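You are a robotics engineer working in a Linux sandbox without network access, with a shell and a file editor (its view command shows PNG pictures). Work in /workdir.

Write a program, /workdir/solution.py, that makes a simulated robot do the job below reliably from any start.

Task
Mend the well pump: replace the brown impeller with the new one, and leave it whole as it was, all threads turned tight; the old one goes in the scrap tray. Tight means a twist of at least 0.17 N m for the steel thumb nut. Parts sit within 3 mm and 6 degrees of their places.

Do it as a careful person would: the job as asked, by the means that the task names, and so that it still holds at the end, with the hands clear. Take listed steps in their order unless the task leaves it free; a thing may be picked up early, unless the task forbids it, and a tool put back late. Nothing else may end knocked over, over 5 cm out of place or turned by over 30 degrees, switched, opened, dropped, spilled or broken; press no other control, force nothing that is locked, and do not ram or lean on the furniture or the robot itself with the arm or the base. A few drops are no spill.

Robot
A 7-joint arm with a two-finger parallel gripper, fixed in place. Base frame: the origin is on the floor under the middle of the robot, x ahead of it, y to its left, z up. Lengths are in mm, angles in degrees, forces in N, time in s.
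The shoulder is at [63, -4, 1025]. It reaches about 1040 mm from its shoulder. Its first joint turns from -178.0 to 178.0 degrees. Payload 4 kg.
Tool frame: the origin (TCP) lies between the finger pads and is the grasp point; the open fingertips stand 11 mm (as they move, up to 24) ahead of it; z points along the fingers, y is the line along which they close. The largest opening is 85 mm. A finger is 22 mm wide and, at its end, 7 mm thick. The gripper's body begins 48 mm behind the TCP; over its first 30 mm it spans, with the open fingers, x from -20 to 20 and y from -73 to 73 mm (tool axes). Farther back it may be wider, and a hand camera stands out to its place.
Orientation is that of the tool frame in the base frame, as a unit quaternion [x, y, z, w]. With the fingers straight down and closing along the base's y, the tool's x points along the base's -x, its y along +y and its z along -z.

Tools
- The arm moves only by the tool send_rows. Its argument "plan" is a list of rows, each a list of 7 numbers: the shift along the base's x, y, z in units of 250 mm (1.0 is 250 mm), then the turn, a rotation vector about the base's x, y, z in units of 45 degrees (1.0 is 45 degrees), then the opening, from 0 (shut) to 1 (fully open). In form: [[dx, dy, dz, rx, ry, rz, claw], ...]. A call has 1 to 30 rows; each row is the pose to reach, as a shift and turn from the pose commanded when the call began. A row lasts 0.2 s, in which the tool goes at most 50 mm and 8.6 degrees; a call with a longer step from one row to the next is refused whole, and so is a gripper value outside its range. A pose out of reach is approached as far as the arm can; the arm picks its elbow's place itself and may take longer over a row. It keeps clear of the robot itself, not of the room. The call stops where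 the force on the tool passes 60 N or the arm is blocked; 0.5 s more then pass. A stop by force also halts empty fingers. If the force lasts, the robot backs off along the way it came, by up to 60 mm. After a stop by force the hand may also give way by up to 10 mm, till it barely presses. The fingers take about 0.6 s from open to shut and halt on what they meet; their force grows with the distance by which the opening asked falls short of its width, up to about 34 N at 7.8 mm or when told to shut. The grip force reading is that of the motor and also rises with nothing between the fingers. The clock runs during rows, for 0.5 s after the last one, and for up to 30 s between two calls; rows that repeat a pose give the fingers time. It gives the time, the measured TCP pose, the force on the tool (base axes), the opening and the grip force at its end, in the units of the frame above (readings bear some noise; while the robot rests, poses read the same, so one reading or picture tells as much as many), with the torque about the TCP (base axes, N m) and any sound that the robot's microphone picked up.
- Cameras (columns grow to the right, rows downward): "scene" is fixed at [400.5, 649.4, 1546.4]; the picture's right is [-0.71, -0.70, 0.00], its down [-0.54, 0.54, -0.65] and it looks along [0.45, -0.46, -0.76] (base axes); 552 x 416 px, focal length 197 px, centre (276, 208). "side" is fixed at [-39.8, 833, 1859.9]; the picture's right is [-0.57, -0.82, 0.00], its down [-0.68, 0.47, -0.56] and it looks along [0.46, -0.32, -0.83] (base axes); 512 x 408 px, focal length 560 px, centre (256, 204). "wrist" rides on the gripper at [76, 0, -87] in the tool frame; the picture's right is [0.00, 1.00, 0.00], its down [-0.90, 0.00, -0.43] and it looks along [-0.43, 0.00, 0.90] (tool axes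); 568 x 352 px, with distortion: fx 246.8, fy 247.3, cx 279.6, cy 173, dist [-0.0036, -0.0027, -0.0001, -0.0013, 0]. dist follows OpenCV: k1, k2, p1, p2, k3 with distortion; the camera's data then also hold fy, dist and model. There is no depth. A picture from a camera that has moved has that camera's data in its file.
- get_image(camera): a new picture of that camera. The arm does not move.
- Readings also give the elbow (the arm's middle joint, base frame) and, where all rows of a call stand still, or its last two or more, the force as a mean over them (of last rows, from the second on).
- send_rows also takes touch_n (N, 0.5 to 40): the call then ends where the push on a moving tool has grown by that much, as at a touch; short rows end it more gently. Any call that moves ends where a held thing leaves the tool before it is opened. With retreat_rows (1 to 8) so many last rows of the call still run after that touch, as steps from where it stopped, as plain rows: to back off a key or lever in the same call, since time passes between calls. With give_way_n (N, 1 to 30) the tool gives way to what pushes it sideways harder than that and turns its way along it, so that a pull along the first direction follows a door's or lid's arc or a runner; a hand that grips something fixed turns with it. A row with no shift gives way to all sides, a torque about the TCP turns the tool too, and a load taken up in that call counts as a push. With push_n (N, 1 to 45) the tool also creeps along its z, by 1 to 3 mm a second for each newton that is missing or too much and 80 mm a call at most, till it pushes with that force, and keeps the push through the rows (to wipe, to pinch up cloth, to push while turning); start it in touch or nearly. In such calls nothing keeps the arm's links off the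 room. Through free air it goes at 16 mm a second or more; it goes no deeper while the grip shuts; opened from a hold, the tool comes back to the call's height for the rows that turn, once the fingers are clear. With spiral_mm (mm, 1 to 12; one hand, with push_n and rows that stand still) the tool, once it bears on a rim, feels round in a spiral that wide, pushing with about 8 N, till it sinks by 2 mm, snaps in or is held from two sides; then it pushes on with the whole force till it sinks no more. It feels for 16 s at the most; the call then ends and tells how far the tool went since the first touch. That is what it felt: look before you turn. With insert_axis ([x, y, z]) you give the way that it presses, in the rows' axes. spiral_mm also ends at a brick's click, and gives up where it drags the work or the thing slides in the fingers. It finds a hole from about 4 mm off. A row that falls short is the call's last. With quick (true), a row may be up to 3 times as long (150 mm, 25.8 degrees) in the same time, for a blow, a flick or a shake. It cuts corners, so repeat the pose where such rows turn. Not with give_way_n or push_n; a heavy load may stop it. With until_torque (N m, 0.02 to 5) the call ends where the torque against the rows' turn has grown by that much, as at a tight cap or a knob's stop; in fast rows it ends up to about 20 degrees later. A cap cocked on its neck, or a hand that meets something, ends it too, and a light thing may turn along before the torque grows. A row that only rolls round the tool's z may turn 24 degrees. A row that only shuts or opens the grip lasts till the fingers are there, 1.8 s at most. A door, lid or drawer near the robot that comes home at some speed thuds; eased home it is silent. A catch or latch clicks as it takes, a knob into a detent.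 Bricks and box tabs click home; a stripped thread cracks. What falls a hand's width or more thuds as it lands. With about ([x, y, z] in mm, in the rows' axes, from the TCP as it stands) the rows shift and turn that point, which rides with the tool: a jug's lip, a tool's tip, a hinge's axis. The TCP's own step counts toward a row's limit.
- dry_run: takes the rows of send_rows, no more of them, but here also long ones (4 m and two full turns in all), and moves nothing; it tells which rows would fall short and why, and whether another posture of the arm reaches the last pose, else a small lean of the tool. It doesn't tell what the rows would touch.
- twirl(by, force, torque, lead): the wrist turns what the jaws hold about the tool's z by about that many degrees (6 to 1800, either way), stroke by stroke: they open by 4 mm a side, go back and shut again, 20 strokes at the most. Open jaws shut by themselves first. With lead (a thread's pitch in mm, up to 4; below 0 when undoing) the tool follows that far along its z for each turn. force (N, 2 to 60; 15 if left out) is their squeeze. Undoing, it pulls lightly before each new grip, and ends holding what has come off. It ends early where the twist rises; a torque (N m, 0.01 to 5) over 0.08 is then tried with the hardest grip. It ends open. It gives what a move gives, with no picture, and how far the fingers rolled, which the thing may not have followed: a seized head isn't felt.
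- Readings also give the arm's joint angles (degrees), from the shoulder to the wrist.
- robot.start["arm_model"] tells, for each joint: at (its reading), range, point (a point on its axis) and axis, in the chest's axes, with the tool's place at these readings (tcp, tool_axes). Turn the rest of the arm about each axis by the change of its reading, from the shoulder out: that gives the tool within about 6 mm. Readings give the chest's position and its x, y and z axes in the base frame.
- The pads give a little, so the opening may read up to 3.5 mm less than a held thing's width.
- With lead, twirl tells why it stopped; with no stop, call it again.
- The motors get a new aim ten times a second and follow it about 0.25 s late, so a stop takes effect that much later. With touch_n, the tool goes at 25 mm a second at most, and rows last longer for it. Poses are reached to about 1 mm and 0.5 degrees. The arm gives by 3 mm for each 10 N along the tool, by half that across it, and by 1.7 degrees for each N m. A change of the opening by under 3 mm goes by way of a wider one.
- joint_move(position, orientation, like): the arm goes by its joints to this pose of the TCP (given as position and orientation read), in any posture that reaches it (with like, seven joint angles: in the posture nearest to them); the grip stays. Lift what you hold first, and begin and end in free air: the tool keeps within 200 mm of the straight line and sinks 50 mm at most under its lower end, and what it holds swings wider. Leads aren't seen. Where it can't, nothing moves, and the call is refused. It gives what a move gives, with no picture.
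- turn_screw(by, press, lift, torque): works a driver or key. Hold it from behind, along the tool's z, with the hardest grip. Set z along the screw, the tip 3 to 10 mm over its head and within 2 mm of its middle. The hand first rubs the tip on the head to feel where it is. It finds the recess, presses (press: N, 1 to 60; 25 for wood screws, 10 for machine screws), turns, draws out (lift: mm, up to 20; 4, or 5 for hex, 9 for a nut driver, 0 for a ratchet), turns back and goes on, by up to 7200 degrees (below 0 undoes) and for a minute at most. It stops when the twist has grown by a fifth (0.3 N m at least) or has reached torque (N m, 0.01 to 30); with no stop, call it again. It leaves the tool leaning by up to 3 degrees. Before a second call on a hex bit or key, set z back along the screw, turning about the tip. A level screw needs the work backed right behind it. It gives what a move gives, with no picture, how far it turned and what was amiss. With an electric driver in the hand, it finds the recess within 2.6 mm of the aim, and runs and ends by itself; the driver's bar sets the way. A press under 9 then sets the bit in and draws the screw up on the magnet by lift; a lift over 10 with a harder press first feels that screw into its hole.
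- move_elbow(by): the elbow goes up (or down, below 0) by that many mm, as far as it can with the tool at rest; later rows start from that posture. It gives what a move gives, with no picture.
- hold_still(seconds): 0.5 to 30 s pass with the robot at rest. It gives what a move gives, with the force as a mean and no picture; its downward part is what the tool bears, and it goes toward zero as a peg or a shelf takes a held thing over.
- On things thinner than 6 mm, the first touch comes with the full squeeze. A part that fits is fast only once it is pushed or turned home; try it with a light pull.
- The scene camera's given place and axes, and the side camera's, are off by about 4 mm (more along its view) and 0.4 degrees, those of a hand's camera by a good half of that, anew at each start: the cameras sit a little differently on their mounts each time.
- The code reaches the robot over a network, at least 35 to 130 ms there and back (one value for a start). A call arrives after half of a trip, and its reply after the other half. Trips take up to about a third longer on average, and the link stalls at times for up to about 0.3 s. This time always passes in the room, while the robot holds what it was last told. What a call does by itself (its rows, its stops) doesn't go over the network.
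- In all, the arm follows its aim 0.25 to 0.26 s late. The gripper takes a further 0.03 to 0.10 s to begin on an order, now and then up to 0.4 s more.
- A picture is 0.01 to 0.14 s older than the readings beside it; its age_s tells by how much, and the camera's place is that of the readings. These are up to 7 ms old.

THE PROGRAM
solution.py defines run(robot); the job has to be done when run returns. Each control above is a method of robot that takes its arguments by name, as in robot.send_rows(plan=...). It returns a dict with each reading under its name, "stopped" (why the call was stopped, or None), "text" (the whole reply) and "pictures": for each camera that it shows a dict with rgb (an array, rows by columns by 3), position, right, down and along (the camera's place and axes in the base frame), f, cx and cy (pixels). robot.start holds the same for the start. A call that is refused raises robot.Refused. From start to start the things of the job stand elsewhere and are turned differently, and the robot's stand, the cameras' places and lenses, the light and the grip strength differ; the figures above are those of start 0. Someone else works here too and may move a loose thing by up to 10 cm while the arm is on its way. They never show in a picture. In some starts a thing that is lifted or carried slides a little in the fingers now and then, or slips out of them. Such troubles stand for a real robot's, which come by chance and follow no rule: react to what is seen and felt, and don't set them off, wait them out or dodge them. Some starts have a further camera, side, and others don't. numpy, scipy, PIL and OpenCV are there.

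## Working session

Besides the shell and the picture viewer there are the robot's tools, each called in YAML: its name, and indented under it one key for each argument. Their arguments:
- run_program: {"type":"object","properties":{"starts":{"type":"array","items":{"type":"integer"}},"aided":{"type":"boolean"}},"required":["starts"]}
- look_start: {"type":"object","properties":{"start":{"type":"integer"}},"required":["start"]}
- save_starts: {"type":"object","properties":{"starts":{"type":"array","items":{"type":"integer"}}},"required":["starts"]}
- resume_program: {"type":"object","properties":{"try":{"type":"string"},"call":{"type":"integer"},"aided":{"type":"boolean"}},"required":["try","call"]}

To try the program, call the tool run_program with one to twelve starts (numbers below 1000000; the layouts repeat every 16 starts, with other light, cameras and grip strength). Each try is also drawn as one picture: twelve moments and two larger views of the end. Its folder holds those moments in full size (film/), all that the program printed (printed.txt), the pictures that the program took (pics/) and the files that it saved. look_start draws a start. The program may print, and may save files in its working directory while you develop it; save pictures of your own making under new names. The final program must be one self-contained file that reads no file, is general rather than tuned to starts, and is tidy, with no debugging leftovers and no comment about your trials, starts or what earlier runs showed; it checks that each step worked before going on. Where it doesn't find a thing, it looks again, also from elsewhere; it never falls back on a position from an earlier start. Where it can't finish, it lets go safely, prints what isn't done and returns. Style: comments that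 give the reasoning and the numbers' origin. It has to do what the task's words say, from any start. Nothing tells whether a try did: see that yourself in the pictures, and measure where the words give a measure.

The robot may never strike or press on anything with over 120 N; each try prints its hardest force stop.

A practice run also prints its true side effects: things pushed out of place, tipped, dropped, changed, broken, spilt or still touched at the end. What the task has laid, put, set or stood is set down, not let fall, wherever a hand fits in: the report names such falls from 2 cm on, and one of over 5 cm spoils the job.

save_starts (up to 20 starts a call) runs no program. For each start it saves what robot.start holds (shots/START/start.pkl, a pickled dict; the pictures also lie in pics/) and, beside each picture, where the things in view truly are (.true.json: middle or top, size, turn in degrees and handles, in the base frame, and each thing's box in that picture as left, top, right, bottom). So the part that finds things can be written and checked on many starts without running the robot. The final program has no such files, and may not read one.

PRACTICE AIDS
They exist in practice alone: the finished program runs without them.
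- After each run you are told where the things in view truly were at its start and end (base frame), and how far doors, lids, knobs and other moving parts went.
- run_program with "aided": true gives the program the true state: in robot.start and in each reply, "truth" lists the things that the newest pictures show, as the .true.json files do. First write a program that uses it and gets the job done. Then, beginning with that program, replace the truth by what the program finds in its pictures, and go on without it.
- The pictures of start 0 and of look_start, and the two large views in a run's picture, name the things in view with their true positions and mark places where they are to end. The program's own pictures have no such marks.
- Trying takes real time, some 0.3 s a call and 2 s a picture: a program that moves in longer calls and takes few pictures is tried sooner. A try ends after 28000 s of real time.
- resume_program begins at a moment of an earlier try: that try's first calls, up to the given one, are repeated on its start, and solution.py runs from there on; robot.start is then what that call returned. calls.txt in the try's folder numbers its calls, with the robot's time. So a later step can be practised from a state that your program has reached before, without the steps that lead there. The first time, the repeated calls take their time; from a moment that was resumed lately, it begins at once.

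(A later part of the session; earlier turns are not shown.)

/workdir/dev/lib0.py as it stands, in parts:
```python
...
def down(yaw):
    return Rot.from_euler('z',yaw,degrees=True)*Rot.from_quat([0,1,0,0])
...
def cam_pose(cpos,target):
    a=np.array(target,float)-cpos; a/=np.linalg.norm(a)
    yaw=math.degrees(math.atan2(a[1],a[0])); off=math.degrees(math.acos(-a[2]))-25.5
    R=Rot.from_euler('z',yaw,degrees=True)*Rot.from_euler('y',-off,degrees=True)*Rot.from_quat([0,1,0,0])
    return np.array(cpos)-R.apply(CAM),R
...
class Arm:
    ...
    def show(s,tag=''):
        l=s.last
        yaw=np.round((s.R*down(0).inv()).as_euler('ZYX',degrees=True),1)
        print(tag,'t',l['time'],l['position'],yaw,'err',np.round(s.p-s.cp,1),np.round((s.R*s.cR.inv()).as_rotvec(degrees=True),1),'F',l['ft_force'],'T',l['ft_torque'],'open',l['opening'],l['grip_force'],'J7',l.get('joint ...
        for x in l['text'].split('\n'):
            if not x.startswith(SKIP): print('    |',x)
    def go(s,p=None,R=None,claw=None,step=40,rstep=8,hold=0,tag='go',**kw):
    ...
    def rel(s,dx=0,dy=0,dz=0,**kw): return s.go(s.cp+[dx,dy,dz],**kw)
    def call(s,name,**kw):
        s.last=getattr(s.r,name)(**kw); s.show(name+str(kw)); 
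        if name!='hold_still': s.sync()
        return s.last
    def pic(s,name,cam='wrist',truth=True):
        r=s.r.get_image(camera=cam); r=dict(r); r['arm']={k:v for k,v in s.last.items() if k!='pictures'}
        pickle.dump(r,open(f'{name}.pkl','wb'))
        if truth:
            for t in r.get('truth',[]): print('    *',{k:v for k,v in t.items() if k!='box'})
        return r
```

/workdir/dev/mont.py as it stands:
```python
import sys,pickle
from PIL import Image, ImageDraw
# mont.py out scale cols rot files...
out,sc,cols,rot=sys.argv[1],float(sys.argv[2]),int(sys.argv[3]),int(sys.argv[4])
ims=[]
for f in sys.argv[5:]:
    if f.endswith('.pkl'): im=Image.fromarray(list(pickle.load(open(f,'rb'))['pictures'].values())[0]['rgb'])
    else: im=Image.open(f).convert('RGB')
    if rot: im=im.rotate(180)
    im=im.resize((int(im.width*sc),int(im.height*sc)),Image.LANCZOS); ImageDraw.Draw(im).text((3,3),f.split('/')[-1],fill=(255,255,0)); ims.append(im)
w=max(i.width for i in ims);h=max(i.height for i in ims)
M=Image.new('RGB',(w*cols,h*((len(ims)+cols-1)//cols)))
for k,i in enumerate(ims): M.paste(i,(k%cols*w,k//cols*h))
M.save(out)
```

```bash
cd /workdir; grep -v '    \*' runs/003_start0/printed.txt; R=runs/003_start0; python3 dev/mont.py /tmp/m.png 1.4 2 1 $R/n[0-4].pkl
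```

```text
go t 1.9 [480.0, 249.6, 997.6] [-45.    0.2  -0.2] err [ 0.  -0.4 -2.4] [-0.   0.3 -0. ] F [0.6, -0.5, 1.1] T [0.01, 0.0, -0.02] open 85.1 0.2 J7 107.2 
hold_still{'seconds': 1} t 3.5 [479.7, 249.8, 998.0] [-44.8   0.2  -0.2] err [-0.3 -0.2 -2. ] [-0.   0.3  0.2] F [0.4, 0.1, 0.5] T [0.0, 0.02, 0.0] open 85.1 0.1 J7 107.2 
    | mean force: [0.06, -0.13, 0.02]
go t 5.3 [479.0, 250.4, 769.6] [-44.8   0.2  -0.2] err [-1.   0.4 -0.4] [-0.   0.3  0.2] F [-0.3, -0.2, -0.2] T [0.04, 0.0, 0.04] open 85.1 0.1 J7 109.9 
hold_still{'seconds': 1} t 6.9 [478.7, 250.4, 769.9] [-44.8   0.1  -0.1] err [-1.3  0.4 -0.1] [-0.1  0.1  0.2] F [0.1, 0.3, 0.3] T [-0.01, -0.01, 0.02] open 85.1 0.1 J7 109.9 
    | mean force: [-0.03, -0.27, 0.17]
go t 7.6 [479.5, 251.1, 769.9] [-44.8   0.2  -0.2] err [-0.8  1.1 -0.1] [-0.   0.3  0.2] F [1.0, 0.3, -0.8] T [-0.02, 0.0, -0.01] open 85.1 0.1 J7 109.9 
go t 8.4 [480.4, 250.5, 769.9] [-44.8   0.1  -0.1] err [-0.2  0.5 -0.1] [-0.1  0.1  0.2] F [-0.1, 0.2, 0.8] T [-0.02, -0.01, 0.02] open 85.1 0.1 J7 110.0 
go t 9.2 [480.2, 250.6, 769.8] [-44.8   0.2  -0.2] err [-0.7  0.6 -0.2] [-0.   0.3  0.2] F [-0.7, -0.5, 0.3] T [0.03, -0.02, 0.01] open 85.1 0.0 J7 110.0 
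go t 10.0 [480.3, 250.6, 769.9] [-44.8   0.2  -0.2] err [-0.3  0.6 -0.1] [-0.   0.3  0.2] F [-0.2, 1.1, -0.4] T [0.02, -0.03, -0.02] open 85.1 0.0 J7 110.0 
go t 10.7 [480.3, 250.6, 769.8] [-44.8   0.2  -0.2] err [ 0.   0.6 -0.2] [-0.   0.3  0.2] F [-0.3, -0.7, 0.1] T [0.01, 0.0, 0.0] open 85.1 0.1 J7 110.0 
go t 11.5 [480.3, 250.6, 769.8] [-44.8   0.2  -0.2] err [ 0.3  0.6 -0.2] [-0.   0.3  0.2] F [0.5, -0.8, 0.5] T [-0.01, 0.01, -0.01] open 85.1 0.2 J7 110.0 
go t 12.3 [480.3, 250.6, 769.8] [-44.8   0.2  -0.2] err [-0.7  0.6 -0.2] [-0.   0.3  0.2] F [0.7, 0.2, -0.6] T [0.01, 0.0, -0.01] open 85.1 0.1 J7 110.0 
go t 13.1 [480.3, 250.6, 769.8] [-44.8   0.2  -0.2] err [ 0.3  0.6 -0.2] [-0.   0.3  0.2] F [-0.1, -0.2, 0.2] T [0.0, 0.0, 0.01] open 85.1 0.1 J7 110.0 
go t 14.2 [480.2, 249.5, 754.9] [-44.8   0.2  -0.2] err [ 0.2 -0.5 -0.1] [-0.   0.3  0.2] F [-0.8, 0.1, 0.0] T [0.01, 0.03, 0.0] open 85.1 0.0 J7 110.0 
    | mean force: [0.28, 0.11, -0.2]
touch t 17.9 [479.7, 250.8, 730.6] [-44.8   0.1   0.3] err [-0.3  0.8  5.6] [ 0.3 -0.1  0.2] F [-0.3, 0.8, 0.7] T [0.01, -0.01, 0.02] open 85.1 0.6 J7 110.0 stopped in row 15: the force on the tool changed by as much as was asked; the commanded pose now lies on the row's line, as far along as the tool got
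    | stopped in row 15: the force on the tool changed by as much as was asked; the commanded pose now lies on the row's line, as far along as the tool got
still t 19.1 [480.4, 250.0, 730.7] [-44.7   0.1   0.2] err [ 0.7 -0.8  0.1] [-0.1  0.   0.1] F [0.2, -0.4, -0.1] T [0.04, -0.03, -0.01] open 85.1 0.8 J7 110.1 
    | mean force: [-0.07, 0.17, 0.25]
go t 20.2 [481.0, 248.7, 754.7] [-45.    0.1   0.1] err [ 1.  -1.3 -0.3] [-0.2  0.2 -0.3] F [0.8, 0.4, 0.1] T [0.0, 0.01, 0.0] open 54.2 0.1 J7 109.4 
    | mean force: [0.38, -0.41, 0.42]
touch t 22.9 [481.2, 250.1, 740.0] [-45.    0.2   0.4] err [ 1.2  0.1 15. ] [ 0.1 -0.  -0.3] F [0.4, -0.5, 0.5] T [0.05, -0.02, -0.02] open 54.2 0.2 J7 109.2 stopped in row 10: the force on the tool changed by as much as was asked; the commanded pose now lies on the row's line, as far along as the tool got
    | stopped in row 10: the force on the tool changed by as much as was asked; the commanded pose now lies on the row's line, as far along as the tool got
still t 24.1 [480.6, 249.2, 740.1] [-45.1   0.1  -0.1] err [-0.6 -0.9  0.1] [-0.5  0.3 -0.1] F [0.6, 0.1, 0.8] T [0.01, -0.03, -0.04] open 54.2 0.1 J7 109.0 
    | mean force: [-0.04, 0.1, 0.84]
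go t 25.3 [479.3, 249.6, 754.4] [-45.1   0.1  -0.1] err [-0.7 -0.4 -0.6] [-0.5  0.3 -0.1] F [-0.8, 0.0, 0.4] T [0.03, 0.01, -0.02] open 38.2 0.1 J7 108.7 
    | mean force: [-0.23, -0.35, 0.15]
touch t 27.5 [478.9, 249.0, 742.6] [-45.1   0.1  -0.1] err [-1.1 -1.  17.6] [-0.5  0.3 -0.1] F [-0.7, 0.0, 0.0] T [-0.01, -0.01, -0.01] open 38.2 0.0 J7 108.6 stopped in row 9: the force on the tool changed by as much as was asked; the commanded pose now lies on the row's line, as far along as the tool got
    | stopped in row 9: the force on the tool changed by as much as was asked; the commanded pose now lies on the row's line, as far along as the tool got
still t 28.7 [478.9, 249.0, 742.6] [-45.1   0.1  -0.1] err [0. 0. 0.] [0. 0. 0.] F [0.4, 0.1, 0.8] T [0.0, 0.01, -0.01] open 38.2 0.2 J7 108.6 
    | mean force: [0.24, 0.02, 0.63]
go t 29.9 [479.4, 249.8, 754.3] [-45.1   0.1  -0.1] err [-0.6 -0.2 -0.7] [0. 0. 0.] F [1.2, 0.1, -0.2] T [-0.01, 0.0, 0.02] open 24.4 0.1 J7 108.3 
    | mean force: [-0.2, -0.29, 0.37]
touch t 32.0 [480.2, 249.5, 744.0] [-45.1   0.1  -0.1] err [ 0.2 -0.5 19. ] [0. 0. 0.] F [0.8, -0.8, -0.1] T [-0.03, -0.02, 0.01] open 24.4 0.0 J7 108.3 stopped in row 8: the force on the tool changed by as much as was asked; the commanded pose now lies on the row's line, as far along as the tool got
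    | stopped in row 8: the force on the tool changed by as much as was asked; the commanded pose now lies on the row's line, as far along as the tool got
still t 33.2 [480.2, 249.6, 744.0] [-45.1   0.1  -0.1] err [0.  0.1 0. ] [0. 0. 0.] F [-0.3, 0.5, 0.0] T [0.0, -0.03, -0.03] open 24.4 0.1 J7 108.3 
    | mean force: [0.49, -0.6, 0.44]
go t 34.4 [479.2, 250.2, 755.0] [-45.1   0.1  -0.1] err [-0.8  0.2  0. ] [0. 0. 0.] F [-0.3, -0.3, -0.4] T [0.04, -0.04, -0.01] open 0.1 25.0 J7 108.0 
    | mean force: [0.1, 0.07, 0.16]
touch t 36.6 [480.1, 250.7, 743.9] [-45.1   0.1  -0.1] err [ 0.1  0.7 18.9] [0. 0. 0.] F [0.9, 0.4, -0.4] T [0.0, -0.02, 0.01] open 0.1 25.5 J7 107.8 stopped in row 8: the force on the tool changed by as much as was asked; the commanded pose now lies on the row's line, as far along as the tool got
    | stopped in row 8: the force on the tool changed by as much as was asked; the commanded pose now lies on the row's line, as far along as the tool got
still t 37.8 [480.3, 250.8, 743.9] [-45.1   0.1  -0.1] err [0.2 0.1 0. ] [0. 0. 0.] F [-0.1, 0.5, 0.0] T [-0.01, 0.0, -0.05] open 0.1 25.4 J7 107.8 
    | mean force: [0.12, 0.0, 0.03]
go t 39.4 [479.8, 249.4, 921.4] [-45.1   0.    0. ] err [-0.2 -0.6  1.4] [ 0.1 -0.1  0. ] F [0.4, 0.0, -0.1] T [0.0, 0.02, 0.01] open 40.1 0.1 J7 106.5 
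go t 41.6 [583.9, 427.6, 919.3] [-44.7  -0.    0.3] err [-1.1  1.6 -0.7] [ 0.2 -0.2  0.3] F [0.3, 0.4, 0.6] T [-0.01, 0.0, 0.01] open 40.1 0.0 J7 97.1 
    | mean force: [0.35, 0.56, 0.48]
dict_keys(['stopped', 'text', 'taken', 'truth', 'pictures', 'arm'])
go t 43.7 [585.3, 426.3, 877.8] [-44.7  -0.    0.3] err [ 0.3  0.3 -1.2] [ 0.2 -0.2  0.3] F [-1.0, 0.5, -0.7] T [0.01, 0.0, 0.03] open 40.1 0.0 J7 98.0 
    | mean force: [0.05, 0.19, 0.01]
go t 45.4 [585.1, 426.1, 878.0] [-44.7  -0.    0.3] err [ 0.1  0.1 -1. ] [ 0.2 -0.2  0.3] F [-1.1, 1.1, -0.1] T [0.04, 0.04, -0.03] open 24.1 12.8 J7 98.0 
    | mean force: [-0.76, -0.31, 0.24]
twirl{'by': -360, 'lead': -1.0, 'force': 20} t 81.1 [584.7, 425.1, 878.7] [-44.5  -0.2   0.2] err [-0.3 -0.9 -0.3] [ 0.  -0.3  0.5] F [0.1, 0.7, -0.2] T [0.01, 0.01, -0.02] open 35.6 0.1 J7 94.2 
    | mean force: [0.18, -0.01, -0.24]
    | fingers rolled: -360.0
    | strokes: 3
twirl{'by': -1800, 'lead': -1.0, 'force': 20} t 149.4 [585.3, 426.2, 880.5] [25.4 -0.7  0.7] err [0.6 1.1 1.8] [ 0.4 -0.7 69.9] F [-0.9, -0.6, 0.8] T [0.0, -0.01, 0.01] open 36.4 0.1 J7 157.2 
    | mean force: [0.01, -0.35, 0.03]
    | fingers rolled: -790.0
    | strokes: 5
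```

View /tmp/m.png

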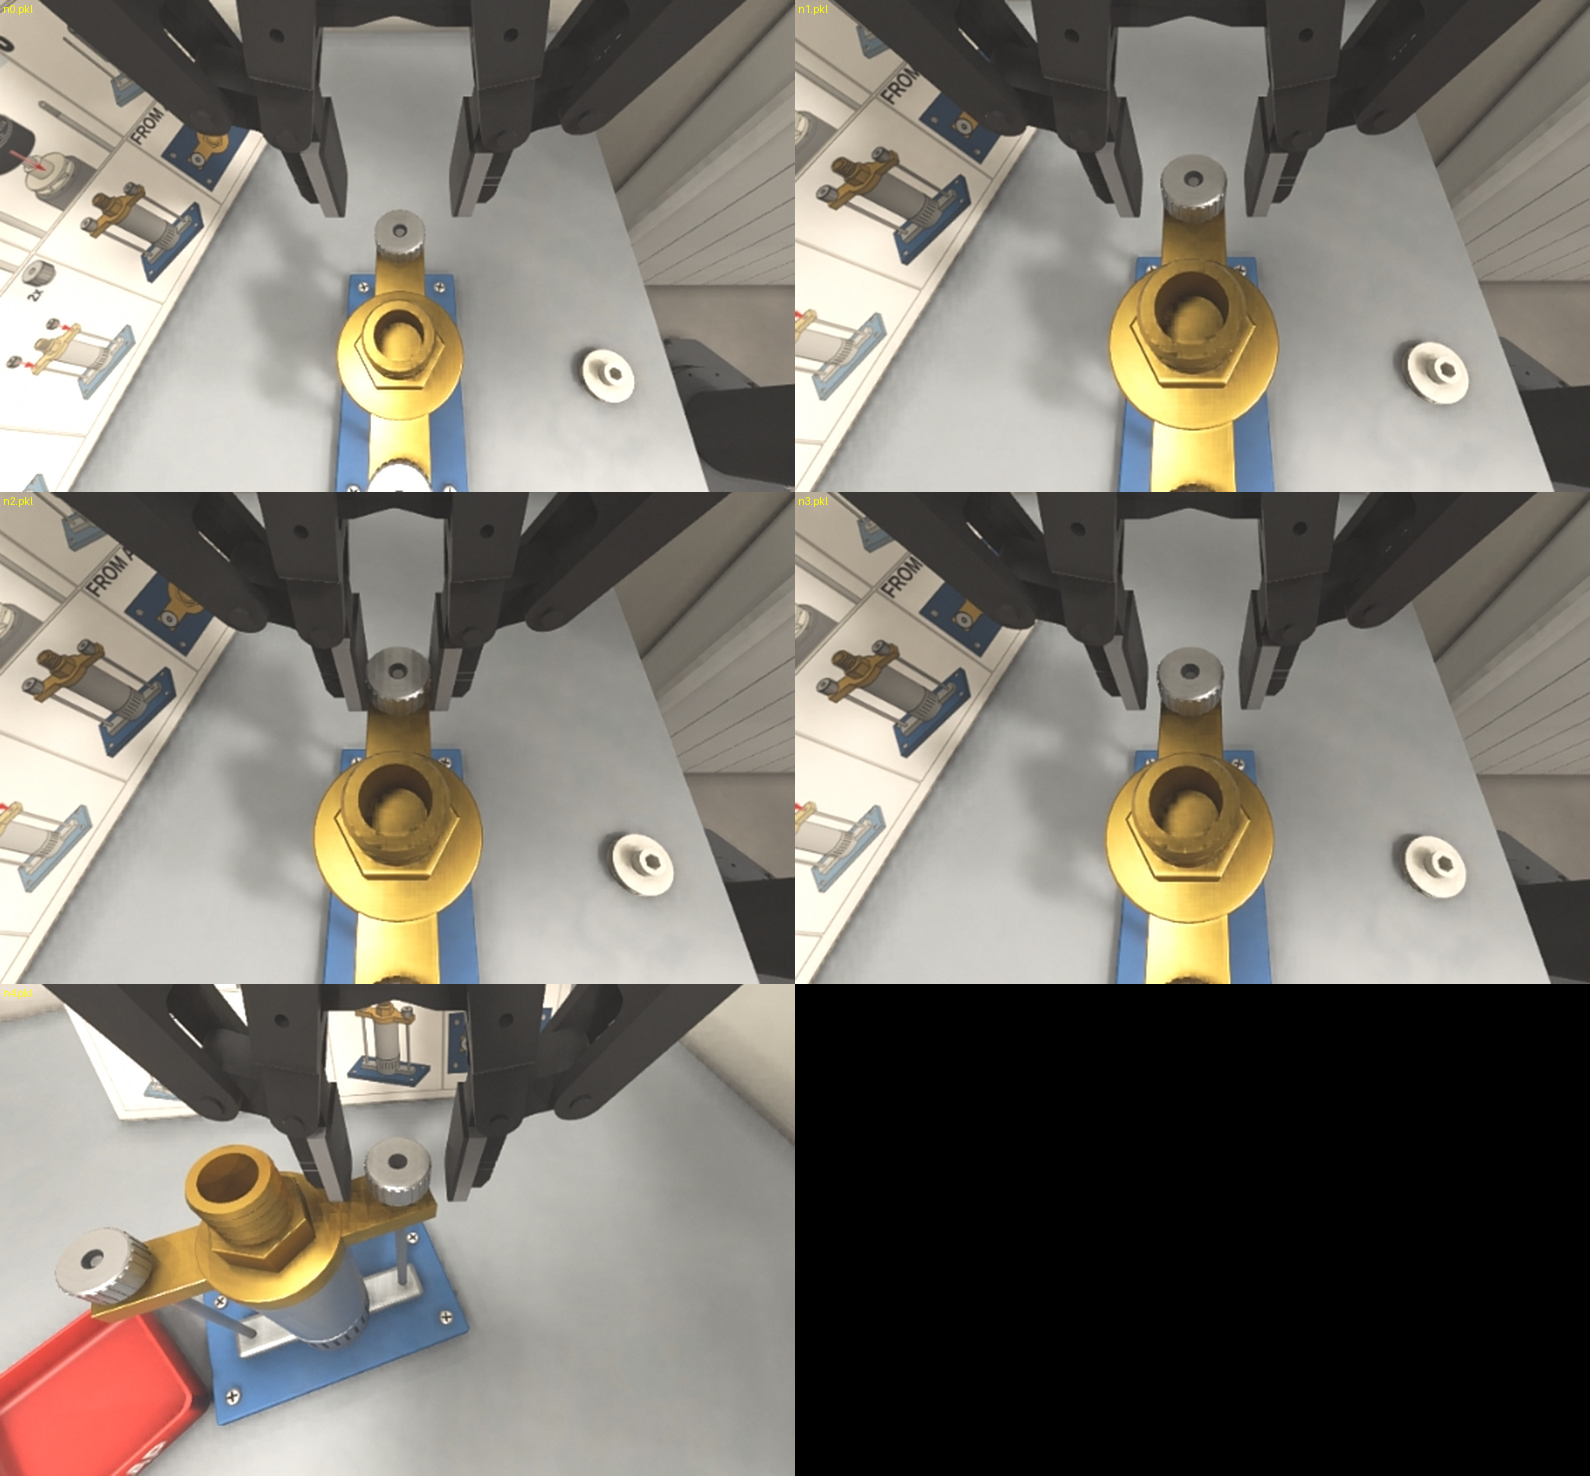

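```bash
cd /workdir; cat dev/lib0.py > solution.py; cat >> solution.py <<'E'
def W(u,v,z): return np.array([548+.7071*(u+v),463+.7071*(v-u),z])
def off(a):
    for i in range(8):
        r=a.call('twirl',by=-1800,lead=-1.0,force=20)
        if r['opening']<28: break
    a.claw=0
def park(a,u,v,z,w,name):
    a.go(W(u,v,a.cp[2]),down(45)); a.go(W(u,v,z+12)); a.rel(dz=-25,step=2,touch_n=3,tag='touch'); a.go(claw=(w+16)/85,hold=2); a.rel(dz=40); a.pic(name)
    a.go([*a.cp[:2],930])
def run(robot):
    a=Arm(robot)
    off(a); a.pic('a0'); a.rel(dz=25,step=10); a.pic('a1'); a.go([*a.cp[:2],930])
    park(a,140,-150,746,24,'a2')
    a.go(W(-52,0,930),down(-45),claw=40/85,hold=2); a.go(W(-52,0,879),step=10,hold=2)
    off(a); a.pic('b0'); a.rel(dz=25,step=10); a.pic('b1'); a.go([*a.cp[:2],930])
    park(a,190,-150,746,24,'b2')
    a.go(W(0,0,930),down(45),claw=1,hold=2); a.pic('c0')
    a.go(W(0,0,930),down(-45),claw=60/85,hold=2)
    a.go(W(0,0,875),step=10,hold=2); a.go(claw=0,hold=2); a.pic('c1')
    a.rel(dz=50,step=5,hold=2); a.pic('c2')
    a.go(W(280,-80,935),down(-45)); a.pic('c3','side')
    a.go(W(280,-80,785)); a.rel(dz=-35,step=2,touch_n=6,tag='touch'); a.go(claw=60/85,hold=2); a.rel(dz=60); a.pic('c4')
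    a.go([*a.cp[:2],930])
    a.go(W(0,0,930),down(45),claw=1,hold=2); a.pic('d0')
    a.go(W(0,0,880),down(45),claw=1,hold=2); a.pic('d1')
    a.go(W(0,0,930)); a.go(W(0,0,930),down(-45),hold=2); a.go(W(0,0,845),step=10,hold=2); a.go(claw=0,hold=2); a.pic('d2')
    a.rel(dz=100,step=5,hold=2); a.pic('d3'); a.pic('d4','side')
E
```

```text
(no output)
```

resume_program:
  try: "003_start0"
  call: 38
  aided: true

```text
start 0: the program ran to its end; ended at 520 s after 57 calls; force stops 0; side effects: pump sleeve is still touched; picture: runs/004_start0/film.png
truly, at the start (base frame, mm): impeller middle [438.0, 350.0, 729.0], turned -15.0 degrees; steel sleeve middle [548.0, 463.0, 803.0], turned -45.0 degrees; brass pump head middle [548.0, 463.0, 859.0], turned -45.0 degrees; steel thumb nut middle [511.0, 500.0, 860.0], turned -45.0 degrees; steel thumb nut middle [585.0, 426.0, 860.0], turned -45.0 degrees; scrap tray top [427.0, 569.0, 724.0], turned -20.0 degrees
truly, at the end (base frame, mm): black diffuser middle [548.0, 462.0, 785.0], turned -45.0 degrees; black diffuser middle [548.0, 462.0, 803.0], turned -45.0 degrees; impeller middle [438.0, 350.0, 729.0], turned -15.0 degrees; black diffuser middle [548.0, 462.0, 821.0], turned -45.0 degrees; steel sleeve middle [548.0, 462.0, 903.0], turned -45.0 degrees; brass pump head middle [689.0, 209.0, 747.0], turned -45.0 degrees; steel thumb nut middle [576.0, 223.0, 727.0], turned 43.0 degrees; steel thumb nut middle [541.0, 258.0, 727.0], turned 43.0 degrees; scrap tray top [427.0, 569.0, 724.0], turned -20.0 degrees; scrap tray middle [427.0, 569.0, 734.0], turned -20.0 degrees; pump leaflet middle [809.0, 608.0, 853.0], turned -60.0 degrees
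e': [54.0, 54.0, 78.0], 'yaw': -45.0, 'tilt': 0, 'foot_top_z': [864.0, 942.0]}
    * {'name': 'brass pump head', 'centre': [689.0, 209.0, 747.0], 'size': [128.0, 56.0, 55.0], 'yaw': -45.0, 'tilt': 0, 'foot_top_z': [720.0, 775.0]}
    * {'name': 'steel thumb nut', 'centre': [576.0, 223.0, 727.0], 'size': [24.0, 24.0, 15.0], 'yaw': 43.0, 'tilt': 0, 'foot_top_z': [720.0, 735.0]}
    * {'name': 'steel thumb nut', 'centre': [541.0, 258.0, 727.0], 'size': [24.0, 24.0, 15.0], 'yaw': 43.0, 'tilt': 0, 'foot_top_z': [720.0, 735.0]}
    * {'name': 'scrap tray', 'top': [427.0, 569.0, 724.0], 'size': [108.0, 88.0], 'yaw': -20.0}
    * {'name': 'scrap tray', 'centre': [427.0, 569.0, 734.0], 'size': [120.0, 100.0, 28.0], 'yaw': -20.0, 'tilt': 0, 'foot_top_z': [720.0, 748.0]}
    * {'name': 'pump leaflet', 'centre': [809.0, 608.0, 853.0], 'size': [420.0, 193.0, 265.0], 'yaw': -60.0, 'tilt': 0, 'foot_top_z': [720.0, 985.0]}
    * {'name': 'black diffuser', 'centre': [548.0, 462.0, 785.0], 'size': [46.0, 46.0, 18.0], 'yaw': -45.0, 'tilt': 0, 'foot_top_z': [776.0, 794.0]}
    * {'name': 'black diffuser', 'centre': [548.0, 462.0, 803.0], 'size': [46.0, 46.0, 18.0], 'yaw': -45.0, 'tilt': 0, 'foot_top_z': [794.0, 812.0]}
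    * {'name': 'impeller', 'centre': [438.0, 350.0, 729.0], 'size': [38.0, 38.0, 18.0], 'yaw': -15.0, 'tilt': 0, 'foot_top_z': [720.0, 738.0]}
    * {'name': 'black diffuser', 'centre': [548.0, 462.0, 821.0], 'size': [46.0, 46.0, 18.0], 'yaw': -45.0, 'tilt': 0, 'foot_top_z': [812.0, 830.0]}
    * {'name': 'steel sleeve', 'centre': [548.0, 462.0, 903.0], 'size': [54.0, 54.0, 78.0], 'yaw': -45.0, 'tilt': 0, 'foot_top_z': [864.0, 942.0]}
    * {'name': 'brass pump head', 'centre': [689.0, 209.0, 747.0], 'size': [128.0, 56.0, 55.0], 'yaw': -45.0, 'tilt': 0, 'foot_top_z': [720.0, 775.0]}
    * {'name': 'steel thumb nut', 'centre': [576.0, 223.0, 727.0], 'size': [24.0, 24.0, 15.0], 'yaw': 43.0, 'tilt': 0, 'foot_top_z': [720.0, 735.0]}
    * {'name': 'steel thumb nut', 'centre': [541.0, 258.0, 727.0], 'size': [24.0, 24.0, 15.0], 'yaw': 43.0, 'tilt': 0, 'foot_top_z': [720.0, 735.0]}
    * {'name': 'scrap tray', 'top': [427.0, 569.0, 724.0], 'size': [108.0, 88.0], 'yaw': -20.0}
    * {'name': 'scrap tray', 'centre': [427.0, 569.0, 734.0], 'size': [120.0, 100.0, 28.0], 'yaw': -20.0, 'tilt': 0, 'foot_top_z': [720.0, 748.0]}
    * {'name': 'pump leaflet', 'centre': [809.0, 608.0, 853.0], 'size': [420.0, 193.0, 265.0], 'yaw': -60.0, 'tilt': 0, 'foot_top_z': [720.0, 985.0]}
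```

```bash
cd /workdir; grep -v '    \*' runs/004_start0/printed.txt | grep -v 'mean force'| cut -c1-230; R=runs/004_start0; python3 dev/mont.py /tmp/m.png 1.15 3 1 $R/a[0-2].pkl $R/c[0124].pkl $R/d[0-3].pkl; grep -h "nut" $R/printed.txt | head -8
```

```text
twirl{'by': -1800, 'lead': -1.0, 'force': 20} t 215.7 [585.1, 426.6, 883.2] [24.7 -0.  -0.5] err [0.8 0.7 1.5] [ 0.  -0.6 -0.1] F [0.7, -1.2, -0.1] T [-0.01, 0.0, 0.0] open 35.7 0.0 J7 156.7 
    | fingers rolled: -720.0
    | strokes: 5
twirl{'by': -1800, 'lead': -1.0, 'force': 20} t 249.2 [584.4, 426.5, 889.2] [24.6 -0.2  0.1] err [-0.7 -0.1  6. ] [ 0.6  0.  -0.1] F [-1.1, 0.6, -0.6] T [-0.01, 0.02, -0.02] open 23.8 33.5 J7 156.4 it has come off its thread and i
    | fingers rolled: -360.0
    | strokes: 3
    | stopped: it has come off its thread and is still held
go t 250.5 [584.7, 426.6, 914.1] [24.7 -0.2  0.1] err [ 0.3  0.1 -0.1] [-0.  -0.   0.1] F [0.3, -0.4, -0.2] T [0.03, 0.03, -0.01] open 23.8 33.9 J7 157.3 
go t 251.4 [583.0, 426.5, 930.1] [24.7 -0.2  0.1] err [-1.4  0.   0.1] [-0.  -0.   0.1] F [-0.1, 1.0, -1.2] T [0.03, -0.02, -0.02] open 23.8 33.6 J7 157.7 
go t 253.2 [540.5, 257.8, 929.5] [45.3  0.1 -0.2] err [-0.4 -0.1 -0.5] [-0.2 -0.1  0.3] F [0.6, 0.2, -0.3] T [-0.04, 0.04, 0.03] open 23.8 33.9 J7 174.6 
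go t 255.0 [540.0, 258.7, 758.4] [45.2 -0.1 -0. ] err [-0.9  0.8  0.4] [ 0.  -0.1  0.2] F [-0.1, 0.4, 0.2] T [0.04, -0.02, 0.02] open 23.8 33.3 J7 165.2 
touch t 257.1 [540.9, 258.2, 746.4] [45.2 -0.1 -0. ] err [-0.   0.3 13.4] [ 0.  -0.1  0.2] F [0.9, 0.0, 0.3] T [0.0, -0.03, -0.03] open 23.8 33.7 J7 164.8 stopped in row 8: the force on the tool changed by as much as was asked; th
    | stopped in row 8: the force on the tool changed by as much as was asked; the commanded pose now lies on the row's line, as far along as the tool got
go t 258.5 [541.5, 257.3, 746.3] [45.2 -0.1 -0. ] err [ 0.6 -0.9 -0.1] [ 0.  0. -0.] F [0.9, 0.0, 0.1] T [-0.04, -0.03, 0.0] open 40.1 0.0 J7 165.0 
go t 259.5 [541.2, 255.7, 787.1] [45.2 -0.3  0. ] err [ 0.3 -2.5  0.7] [ 0.1 -0.1  0. ] F [-1.0, 0.8, -0.5] T [-0.02, 0.05, 0.03] open 40.1 0.1 J7 166.6 
go t 260.9 [540.7, 257.2, 931.2] [45.2 -0.3  0. ] err [-0.2 -1.   1.2] [ 0.1 -0.1  0. ] F [0.0, -0.6, 0.1] T [0.01, 0.01, 0.01] open 40.1 0.1 J7 172.6 
go t 264.3 [511.1, 499.6, 930.7] [-45.    0.3   0. ] err [-0.1 -0.2  0.7] [ 0.2  0.2 -0. ] F [-0.2, -0.5, -0.4] T [0.0, -0.02, -0.02] open 40.1 0.0 J7 80.3 
go t 266.5 [510.7, 499.3, 879.4] [-45.    0.3   0. ] err [-0.5 -0.5  0.4] [ 0.2  0.2 -0. ] F [0.7, 0.7, 0.0] T [0.0, 0.0, -0.01] open 40.1 0.0 J7 78.8 
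twirl{'by': -1800, 'lead': -1.0, 'force': 20} t 334.7 [511.5, 500.1, 881.5] [34.6  0.3 -0.3] err [0.3 0.3 2.5] [-0.2  0.4 79.6] F [0.3, -0.5, -0.5] T [-0.03, -0.01, 0.01] open 35.9 0.1 J7 156.2 
    | fingers rolled: -800.0
    | strokes: 5
twirl{'by': -1800, 'lead': -1.0, 'force': 20} t 400.8 [511.5, 500.2, 884.8] [34.4  0.4 -0.6] err [0.  0.1 3.3] [-0.3 -0.1 -0.1] F [0.6, 0.2, 0.3] T [0.0, 0.02, -0.01] open 35.9 0.2 J7 156.8 
    | fingers rolled: -720.0
    | strokes: 5
twirl{'by': -1800, 'lead': -1.0, 'force': 20} t 465.3 [511.9, 499.8, 892.7] [34.7  0.1 -0.2] err [ 0.4 -0.4  7.9] [ 0.5 -0.1  0.3] F [-0.2, -0.1, 0.0] T [-0.01, 0.03, -0.01] open 24.3 34.1 J7 157.3 it has come off its thread and i
    | fingers rolled: -720.0
    | strokes: 5
    | stopped: it has come off its thread and is still held
go t 466.6 [511.9, 500.9, 917.9] [34.7  0.1 -0.2] err [0.  1.1 0.2] [0. 0. 0.] F [-0.7, -0.3, 0.2] T [-0.02, 0.06, -0.06] open 24.3 34.1 J7 158.2 
go t 467.5 [511.4, 500.9, 930.0] [34.7  0.1 -0.2] err [-0.5  1.1  0. ] [0. 0. 0.] F [-0.2, 1.0, -1.7] T [-0.01, 0.01, -0.02] open 24.3 33.5 J7 158.8 
go t 469.6 [574.7, 222.1, 929.1] [45.2  0.   0.3] err [-1.6 -0.5 -0.9] [0.2 0.2 0.2] F [-0.8, 0.6, -0.2] T [-0.02, -0.03, 0.0] open 24.3 33.7 J7 175.4 
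go t 471.2 [578.0, 222.9, 758.4] [45.  0.  0.] err [1.7 0.3 0.4] [-0. -0.  0.] F [0.0, -0.4, -0.6] T [0.0, 0.01, 0.0] open 24.3 34.0 J7 168.7 
touch t 473.2 [575.9, 222.9, 749.0] [45.  0.  0.] err [-0.4  0.3 16. ] [-0. -0.  0.] F [-0.9, -0.5, 0.1] T [-0.01, 0.01, 0.01] open 24.3 34.1 J7 168.1 stopped in row 7: the force on the tool changed by as much as was asked; the co
    | stopped in row 7: the force on the tool changed by as much as was asked; the commanded pose now lies on the row's line, as far along as the tool got
go t 474.6 [575.9, 222.9, 749.0] [45.  0.  0.] err [0. 0. 0.] [0. 0. 0.] F [-0.3, 0.0, 0.2] T [0.03, 0.02, -0.04] open 40.1 0.1 J7 168.1 
go t 475.4 [576.1, 222.1, 788.8] [45.  0.  0.] err [ 0.2 -0.8 -0.2] [0. 0. 0.] F [0.8, -0.8, 0.1] T [0.02, 0.05, 0.01] open 40.1 0.0 J7 169.7 
go t 477.0 [574.1, 221.3, 930.2] [45.  0.  0.] err [-1.8 -1.6  0.2] [0. 0. 0.] F [0.5, 0.7, 1.0] T [0.04, -0.03, 0.01] open 40.1 0.1 J7 175.7 
go t 479.4 [549.4, 462.7, 931.2] [45.  0.  0.] err [ 1.4 -0.3  1.2] [0. 0. 0.] F [0.1, 0.6, 0.0] T [0.02, 0.01, -0.02] open 85.2 0.1 J7 169.4 
go t 482.9 [548.9, 463.4, 929.0] [-44.9   0.1  -0. ] err [ 0.9  0.4 -1. ] [0.  0.1 0.1] F [-1.0, -0.6, 0.6] T [0.0, -0.02, 0.01] open 60.4 0.1 J7 81.8 
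go t 485.0 [548.3, 462.0, 874.1] [-44.9   0.3   0. ] err [ 0.3 -1.  -0.9] [0.2 0.2 0.1] F [-0.8, -0.6, -0.2] T [-0.02, 0.0, 0.0] open 60.4 0.0 J7 79.7 
go t 486.4 [548.5, 461.9, 875.5] [-44.9   0.1   0.1] err [ 0.5 -1.1  0.5] [0.1 0.1 0.1] F [0.4, 0.1, 1.8] T [-0.02, 0.1, -0.05] open 36.9 33.9 J7 79.7 
go t 489.5 [547.8, 463.8, 924.2] [-44.9   0.1   0.1] err [-0.2  0.8 -0.8] [0.1 0.1 0.1] F [-0.3, -0.3, -3.8] T [0.01, 0.02, 0.0] open 36.9 33.7 J7 81.6 
go t 491.7 [689.6, 207.7, 932.6] [-44.9   0.3   0.2] err [ 0.2 -0.7 -2.4] [0.4 0.1 0.1] F [-1.0, 0.9, -3.9] T [-0.09, -0.06, 0.02] open 36.9 33.3 J7 105.5 
go t 493.2 [689.0, 207.9, 783.9] [-44.9  -0.    0.3] err [-0.4 -0.5 -1.1] [ 0.2 -0.2  0.1] F [0.1, -1.0, -2.1] T [0.0, 0.03, 0.02] open 36.9 33.8 J7 100.3 
touch t 496.8 [689.8, 208.4, 764.5] [-44.9   0.    0.1] err [ 0.4 -0.  14.5] [ 0.1 -0.   0.1] F [-0.5, 0.1, -2.5] T [0.0, -0.03, 0.01] open 36.9 33.8 J7 100.3 stopped in row 14: the force on the tool changed by as much as was aske
    | stopped in row 14: the force on the tool changed by as much as was asked; the commanded pose now lies on the row's line, as far along as the tool got
go t 498.3 [689.8, 208.4, 764.4] [-44.9   0.    0.1] err [ 0.   0.  -0.1] [0. 0. 0.] F [0.3, 0.4, 0.5] T [0.0, 0.0, 0.01] open 60.3 0.1 J7 100.3 
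go t 499.3 [689.7, 208.5, 825.8] [-44.9   0.1   0.2] err [-0.1  0.1  1.3] [ 0.1 -0.   0. ] F [0.3, 0.5, 0.2] T [-0.02, 0.03, 0.02] open 60.3 0.1 J7 101.8 
go t 500.6 [689.0, 208.2, 929.7] [-44.8   0.1   0.2] err [-0.8 -0.2 -0.3] [ 0.1 -0.   0.1] F [-0.1, 0.2, 0.9] T [-0.01, -0.05, 0.0] open 60.3 0.1 J7 105.3 
go t 504.0 [548.1, 462.5, 930.1] [44.9  0.1  0. ] err [ 0.1 -0.5  0.1] [-0.   0.1 -0.1] F [1.1, 1.3, -0.6] T [-0.01, 0.0, -0.05] open 85.5 0.0 J7 168.5 
go t 505.5 [548.7, 463.4, 879.6] [44.8  0.1  0. ] err [ 0.7  0.4 -0.4] [-0.   0.1 -0.2] F [-0.2, 0.3, 0.0] T [0.03, -0.02, 0.01] open 85.5 0.0 J7 166.0 
go t 506.5 [547.6, 463.2, 927.8] [44.8  0.1  0. ] err [-0.4  0.2 -2.2] [-0.   0.1 -0.2] F [0.0, 0.0, -0.2] T [0.04, -0.01, -0.01] open 85.5 0.1 J7 168.4 
go t 509.9 [548.5, 462.5, 929.2] [-45.    0.1  -0.3] err [ 0.5 -0.5 -0.8] [-0.1  0.3 -0. ] F [-0.4, -0.9, 0.0] T [0.02, -0.01, 0.0] open 85.5 0.0 J7 81.6 
go t 512.7 [547.3, 462.7, 843.7] [-44.9   0.1  -0.3] err [-0.7 -0.3 -1.3] [-0.1  0.3  0.1] F [0.3, 0.3, 0.9] T [0.0, -0.01, 0.0] open 85.5 0.2 J7 77.9 
go t 514.3 [547.4, 462.8, 844.1] [-45.    0.1  -0.3] err [-0.6 -0.2 -0.9] [-0.1  0.3 -0. ] F [0.9, -0.1, -1.1] T [0.02, 0.03, 0.0] open 53.6 33.6 J7 77.9 
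go t 519.3 [547.1, 462.7, 944.5] [-44.9   0.1  -0.3] err [-0.9 -0.3 -0.5] [-0.1  0.3  0.1] F [-1.4, 0.5, -3.0] T [0.01, 0.0, 0.0] open 53.6 33.7 J7 82.2 
    * {'name': 'steel thumb nut', 'centre': [511.0, 500.0, 860.0], 'size': [24.0, 24.0, 15.0], 'yaw': -45.0, 'tilt': 0, 'foot_top_z': [852.0, 867.0]}
    * {'name': 'steel thumb nut', 'centre': [585.0, 427.0, 870.0], 'size': [24.0, 24.0, 15.0], 'yaw': 22.0, 'tilt': 1, 'foot_top_z': [863.0, 878.0]}
    * {'name': 'steel thumb nut', 'centre': [511.0, 500.0, 860.0], 'size': [24.0, 24.0, 15.0], 'yaw': -45.0, 'tilt': 0, 'foot_top_z': [852.0, 867.0]}
    * {'name': 'steel thumb nut', 'centre': [585.0, 427.0, 895.0], 'size': [24.0, 24.0, 15.0], 'yaw': 22.0, 'tilt': 1, 'foot_top_z': [888.0, 903.0]}
    * {'name': 'steel thumb nut', 'centre': [511.0, 500.0, 860.0], 'size': [24.0, 24.0, 15.0], 'yaw': -45.0, 'tilt': 0, 'foot_top_z': [852.0, 867.0]}
    * {'name': 'steel thumb nut', 'centre': [541.0, 258.0, 727.0], 'size': [24.0, 24.0, 15.0], 'yaw': 43.0, 'tilt': 0, 'foot_top_z': [720.0, 735.0]}
    * {'name': 'steel thumb nut', 'centre': [512.0, 500.0, 871.0], 'size': [24.0, 24.0, 15.0], 'yaw': 33.0, 'tilt': 1, 'foot_top_z': [864.0, 879.0]}
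    * {'name': 'steel thumb nut', 'centre': [541.0, 258.0, 727.0], 'size': [24.0, 24.0, 15.0], 'yaw': 43.0, 'tilt': 0, 'foot_top_z': [720.0, 735.0]}
```

View /tmp/m.png

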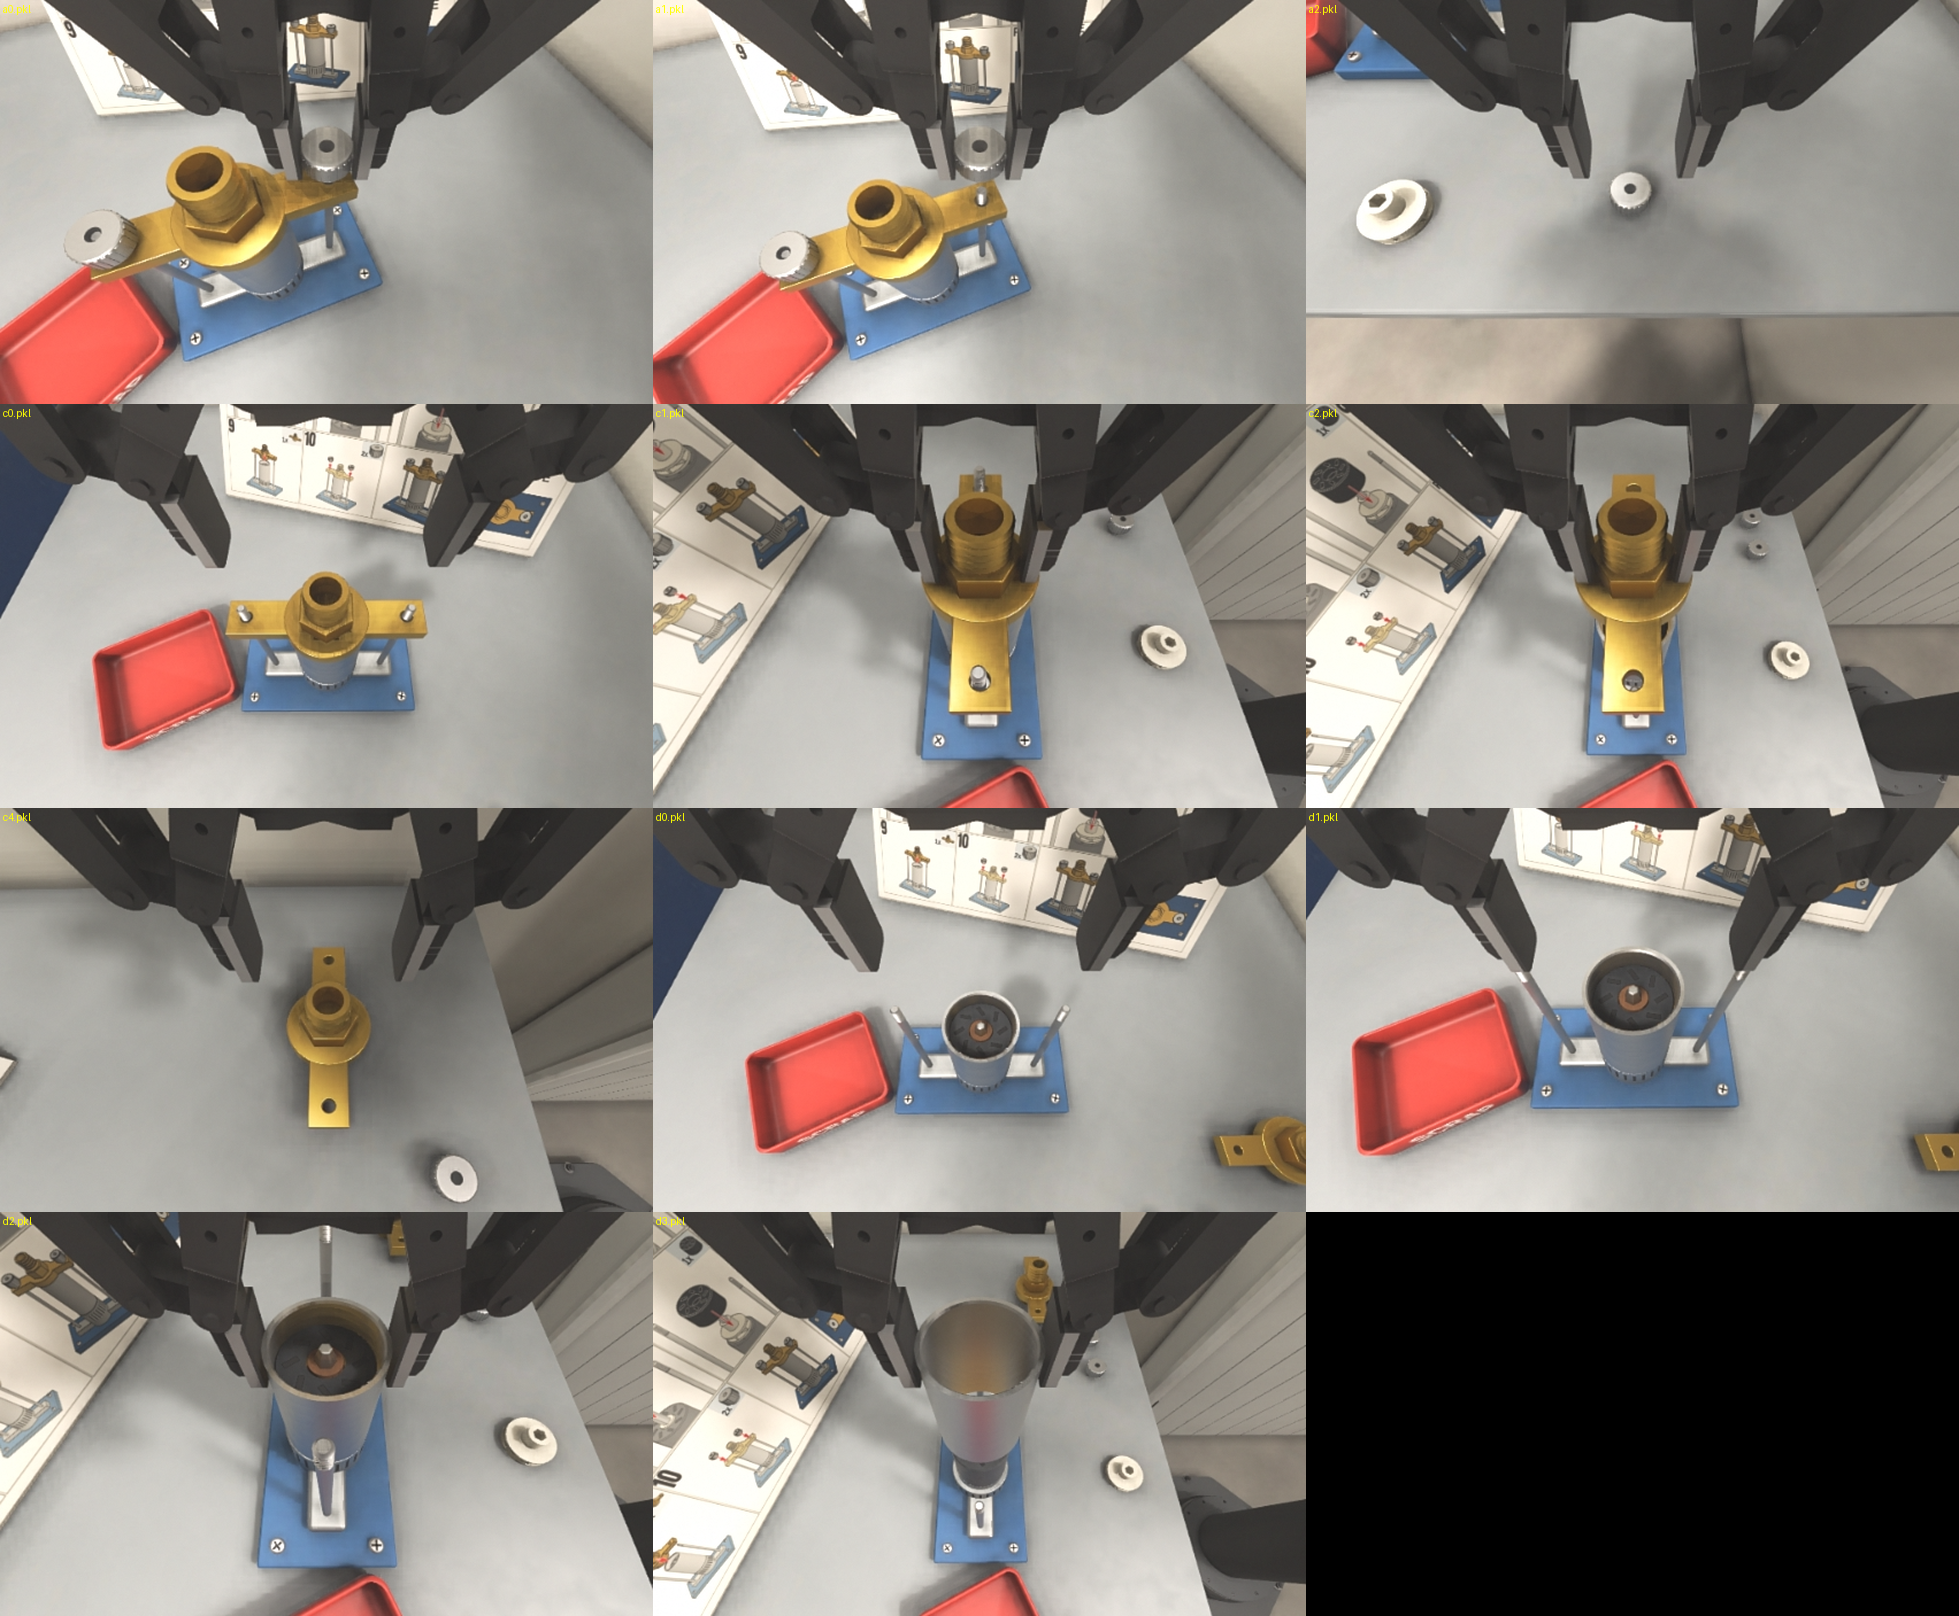

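```bash
cd /workdir; tail -n 3 runs/004_start0/calls.txt; head -n 2 runs/004_start0/calls.txt; sed -i "s/for t in r.get('truth',\[\]): print('    \*',{k:v for k,v in t.items() if k!='box'})/print('    *',[(t['name'],t.get('foot_top_z'),t.get('centre',[0,0])[:2],t['yaw'],t.get('tilt')) for t in r.get('truth',[]) if 'tray' not in t['name'] and 'leaf' not in t['name']])/; s/if not x.startswith(SKIP)/if not x.startswith(SKIP+('stopped','mean force'))/; s/l\['stopped'\] or '')/(l['stopped'] or '').split('; the comm')[0])/" dev/lib0.py; cat dev/lib0.py > solution.py; cat >> solution.py <<'E'
def W(u,v,z): return np.array([548+.7071*(u+v),462.5+.7071*(v-u),z])
def park(a,u,v,z,w,name,top=900):
    a.go(W(u,v,a.cp[2])); a.go(W(u,v,z+12)); a.rel(dz=-25,step=2,touch_n=3,tag='touch'); a.go(claw=min(1,(w+20)/85),hold=2); a.pic(name+'l',truth=False); a.rel(dz=40); a.pic(name)
    a.go([*a.cp[:2],top])
def views(a,name,z):
    a.go(W(0,0,900),down(45),claw=1,hold=2); a.pic(name+'0')
    p,R=cam_pose(W(0,-100,z+70),W(0,0,z+10)); a.go(p+[0,0,30],R); a.go(p); a.pic(name+'1',truth=False)
    a.go(p+[0,0,30]);
    a.go(W(0,0,900),down(45)); a.go(W(0,0,900),down(-45)); a.go(W(0,0,860),down(-45),hold=1); a.pic(name+'2',truth=False)
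    a.go(W(60,0,900),down(-45)); a.pic(name+'3',truth=False); a.go(W(0,0,900))
def run(robot):
    a=Arm(robot); a.claw=0
    a.go(W(0,-60,960))
    park(a,170,30,802,54,'e')
    views(a,'f',820)
    a.go(W(0,0,838),step=10,claw=66/85,hold=2); a.go(claw=0,hold=2); a.pic('g0'); a.rel(dz=70,step=5); a.pic('g1')
    a.go(W(0,-60,910))
    park(a,150,-70,746,46,'g2')
    views(a,'h',815)
    a.go(W(0,0,839),step=10,claw=50/85,hold=2); a.go(claw=0,hold=2); a.pic('i0'); a.rel(dz=70,step=5); a.pic('i1')
    a.go(W(0,-60,910))
    park(a,70,-150,746,38,'i2')
    views(a,'j',815)
E
```

```text
93 519.3 s send_rows
94 519.4 s get_image
95 519.5 s get_image
1 1.9 s send_rows
2 3.5 s hold_still
```

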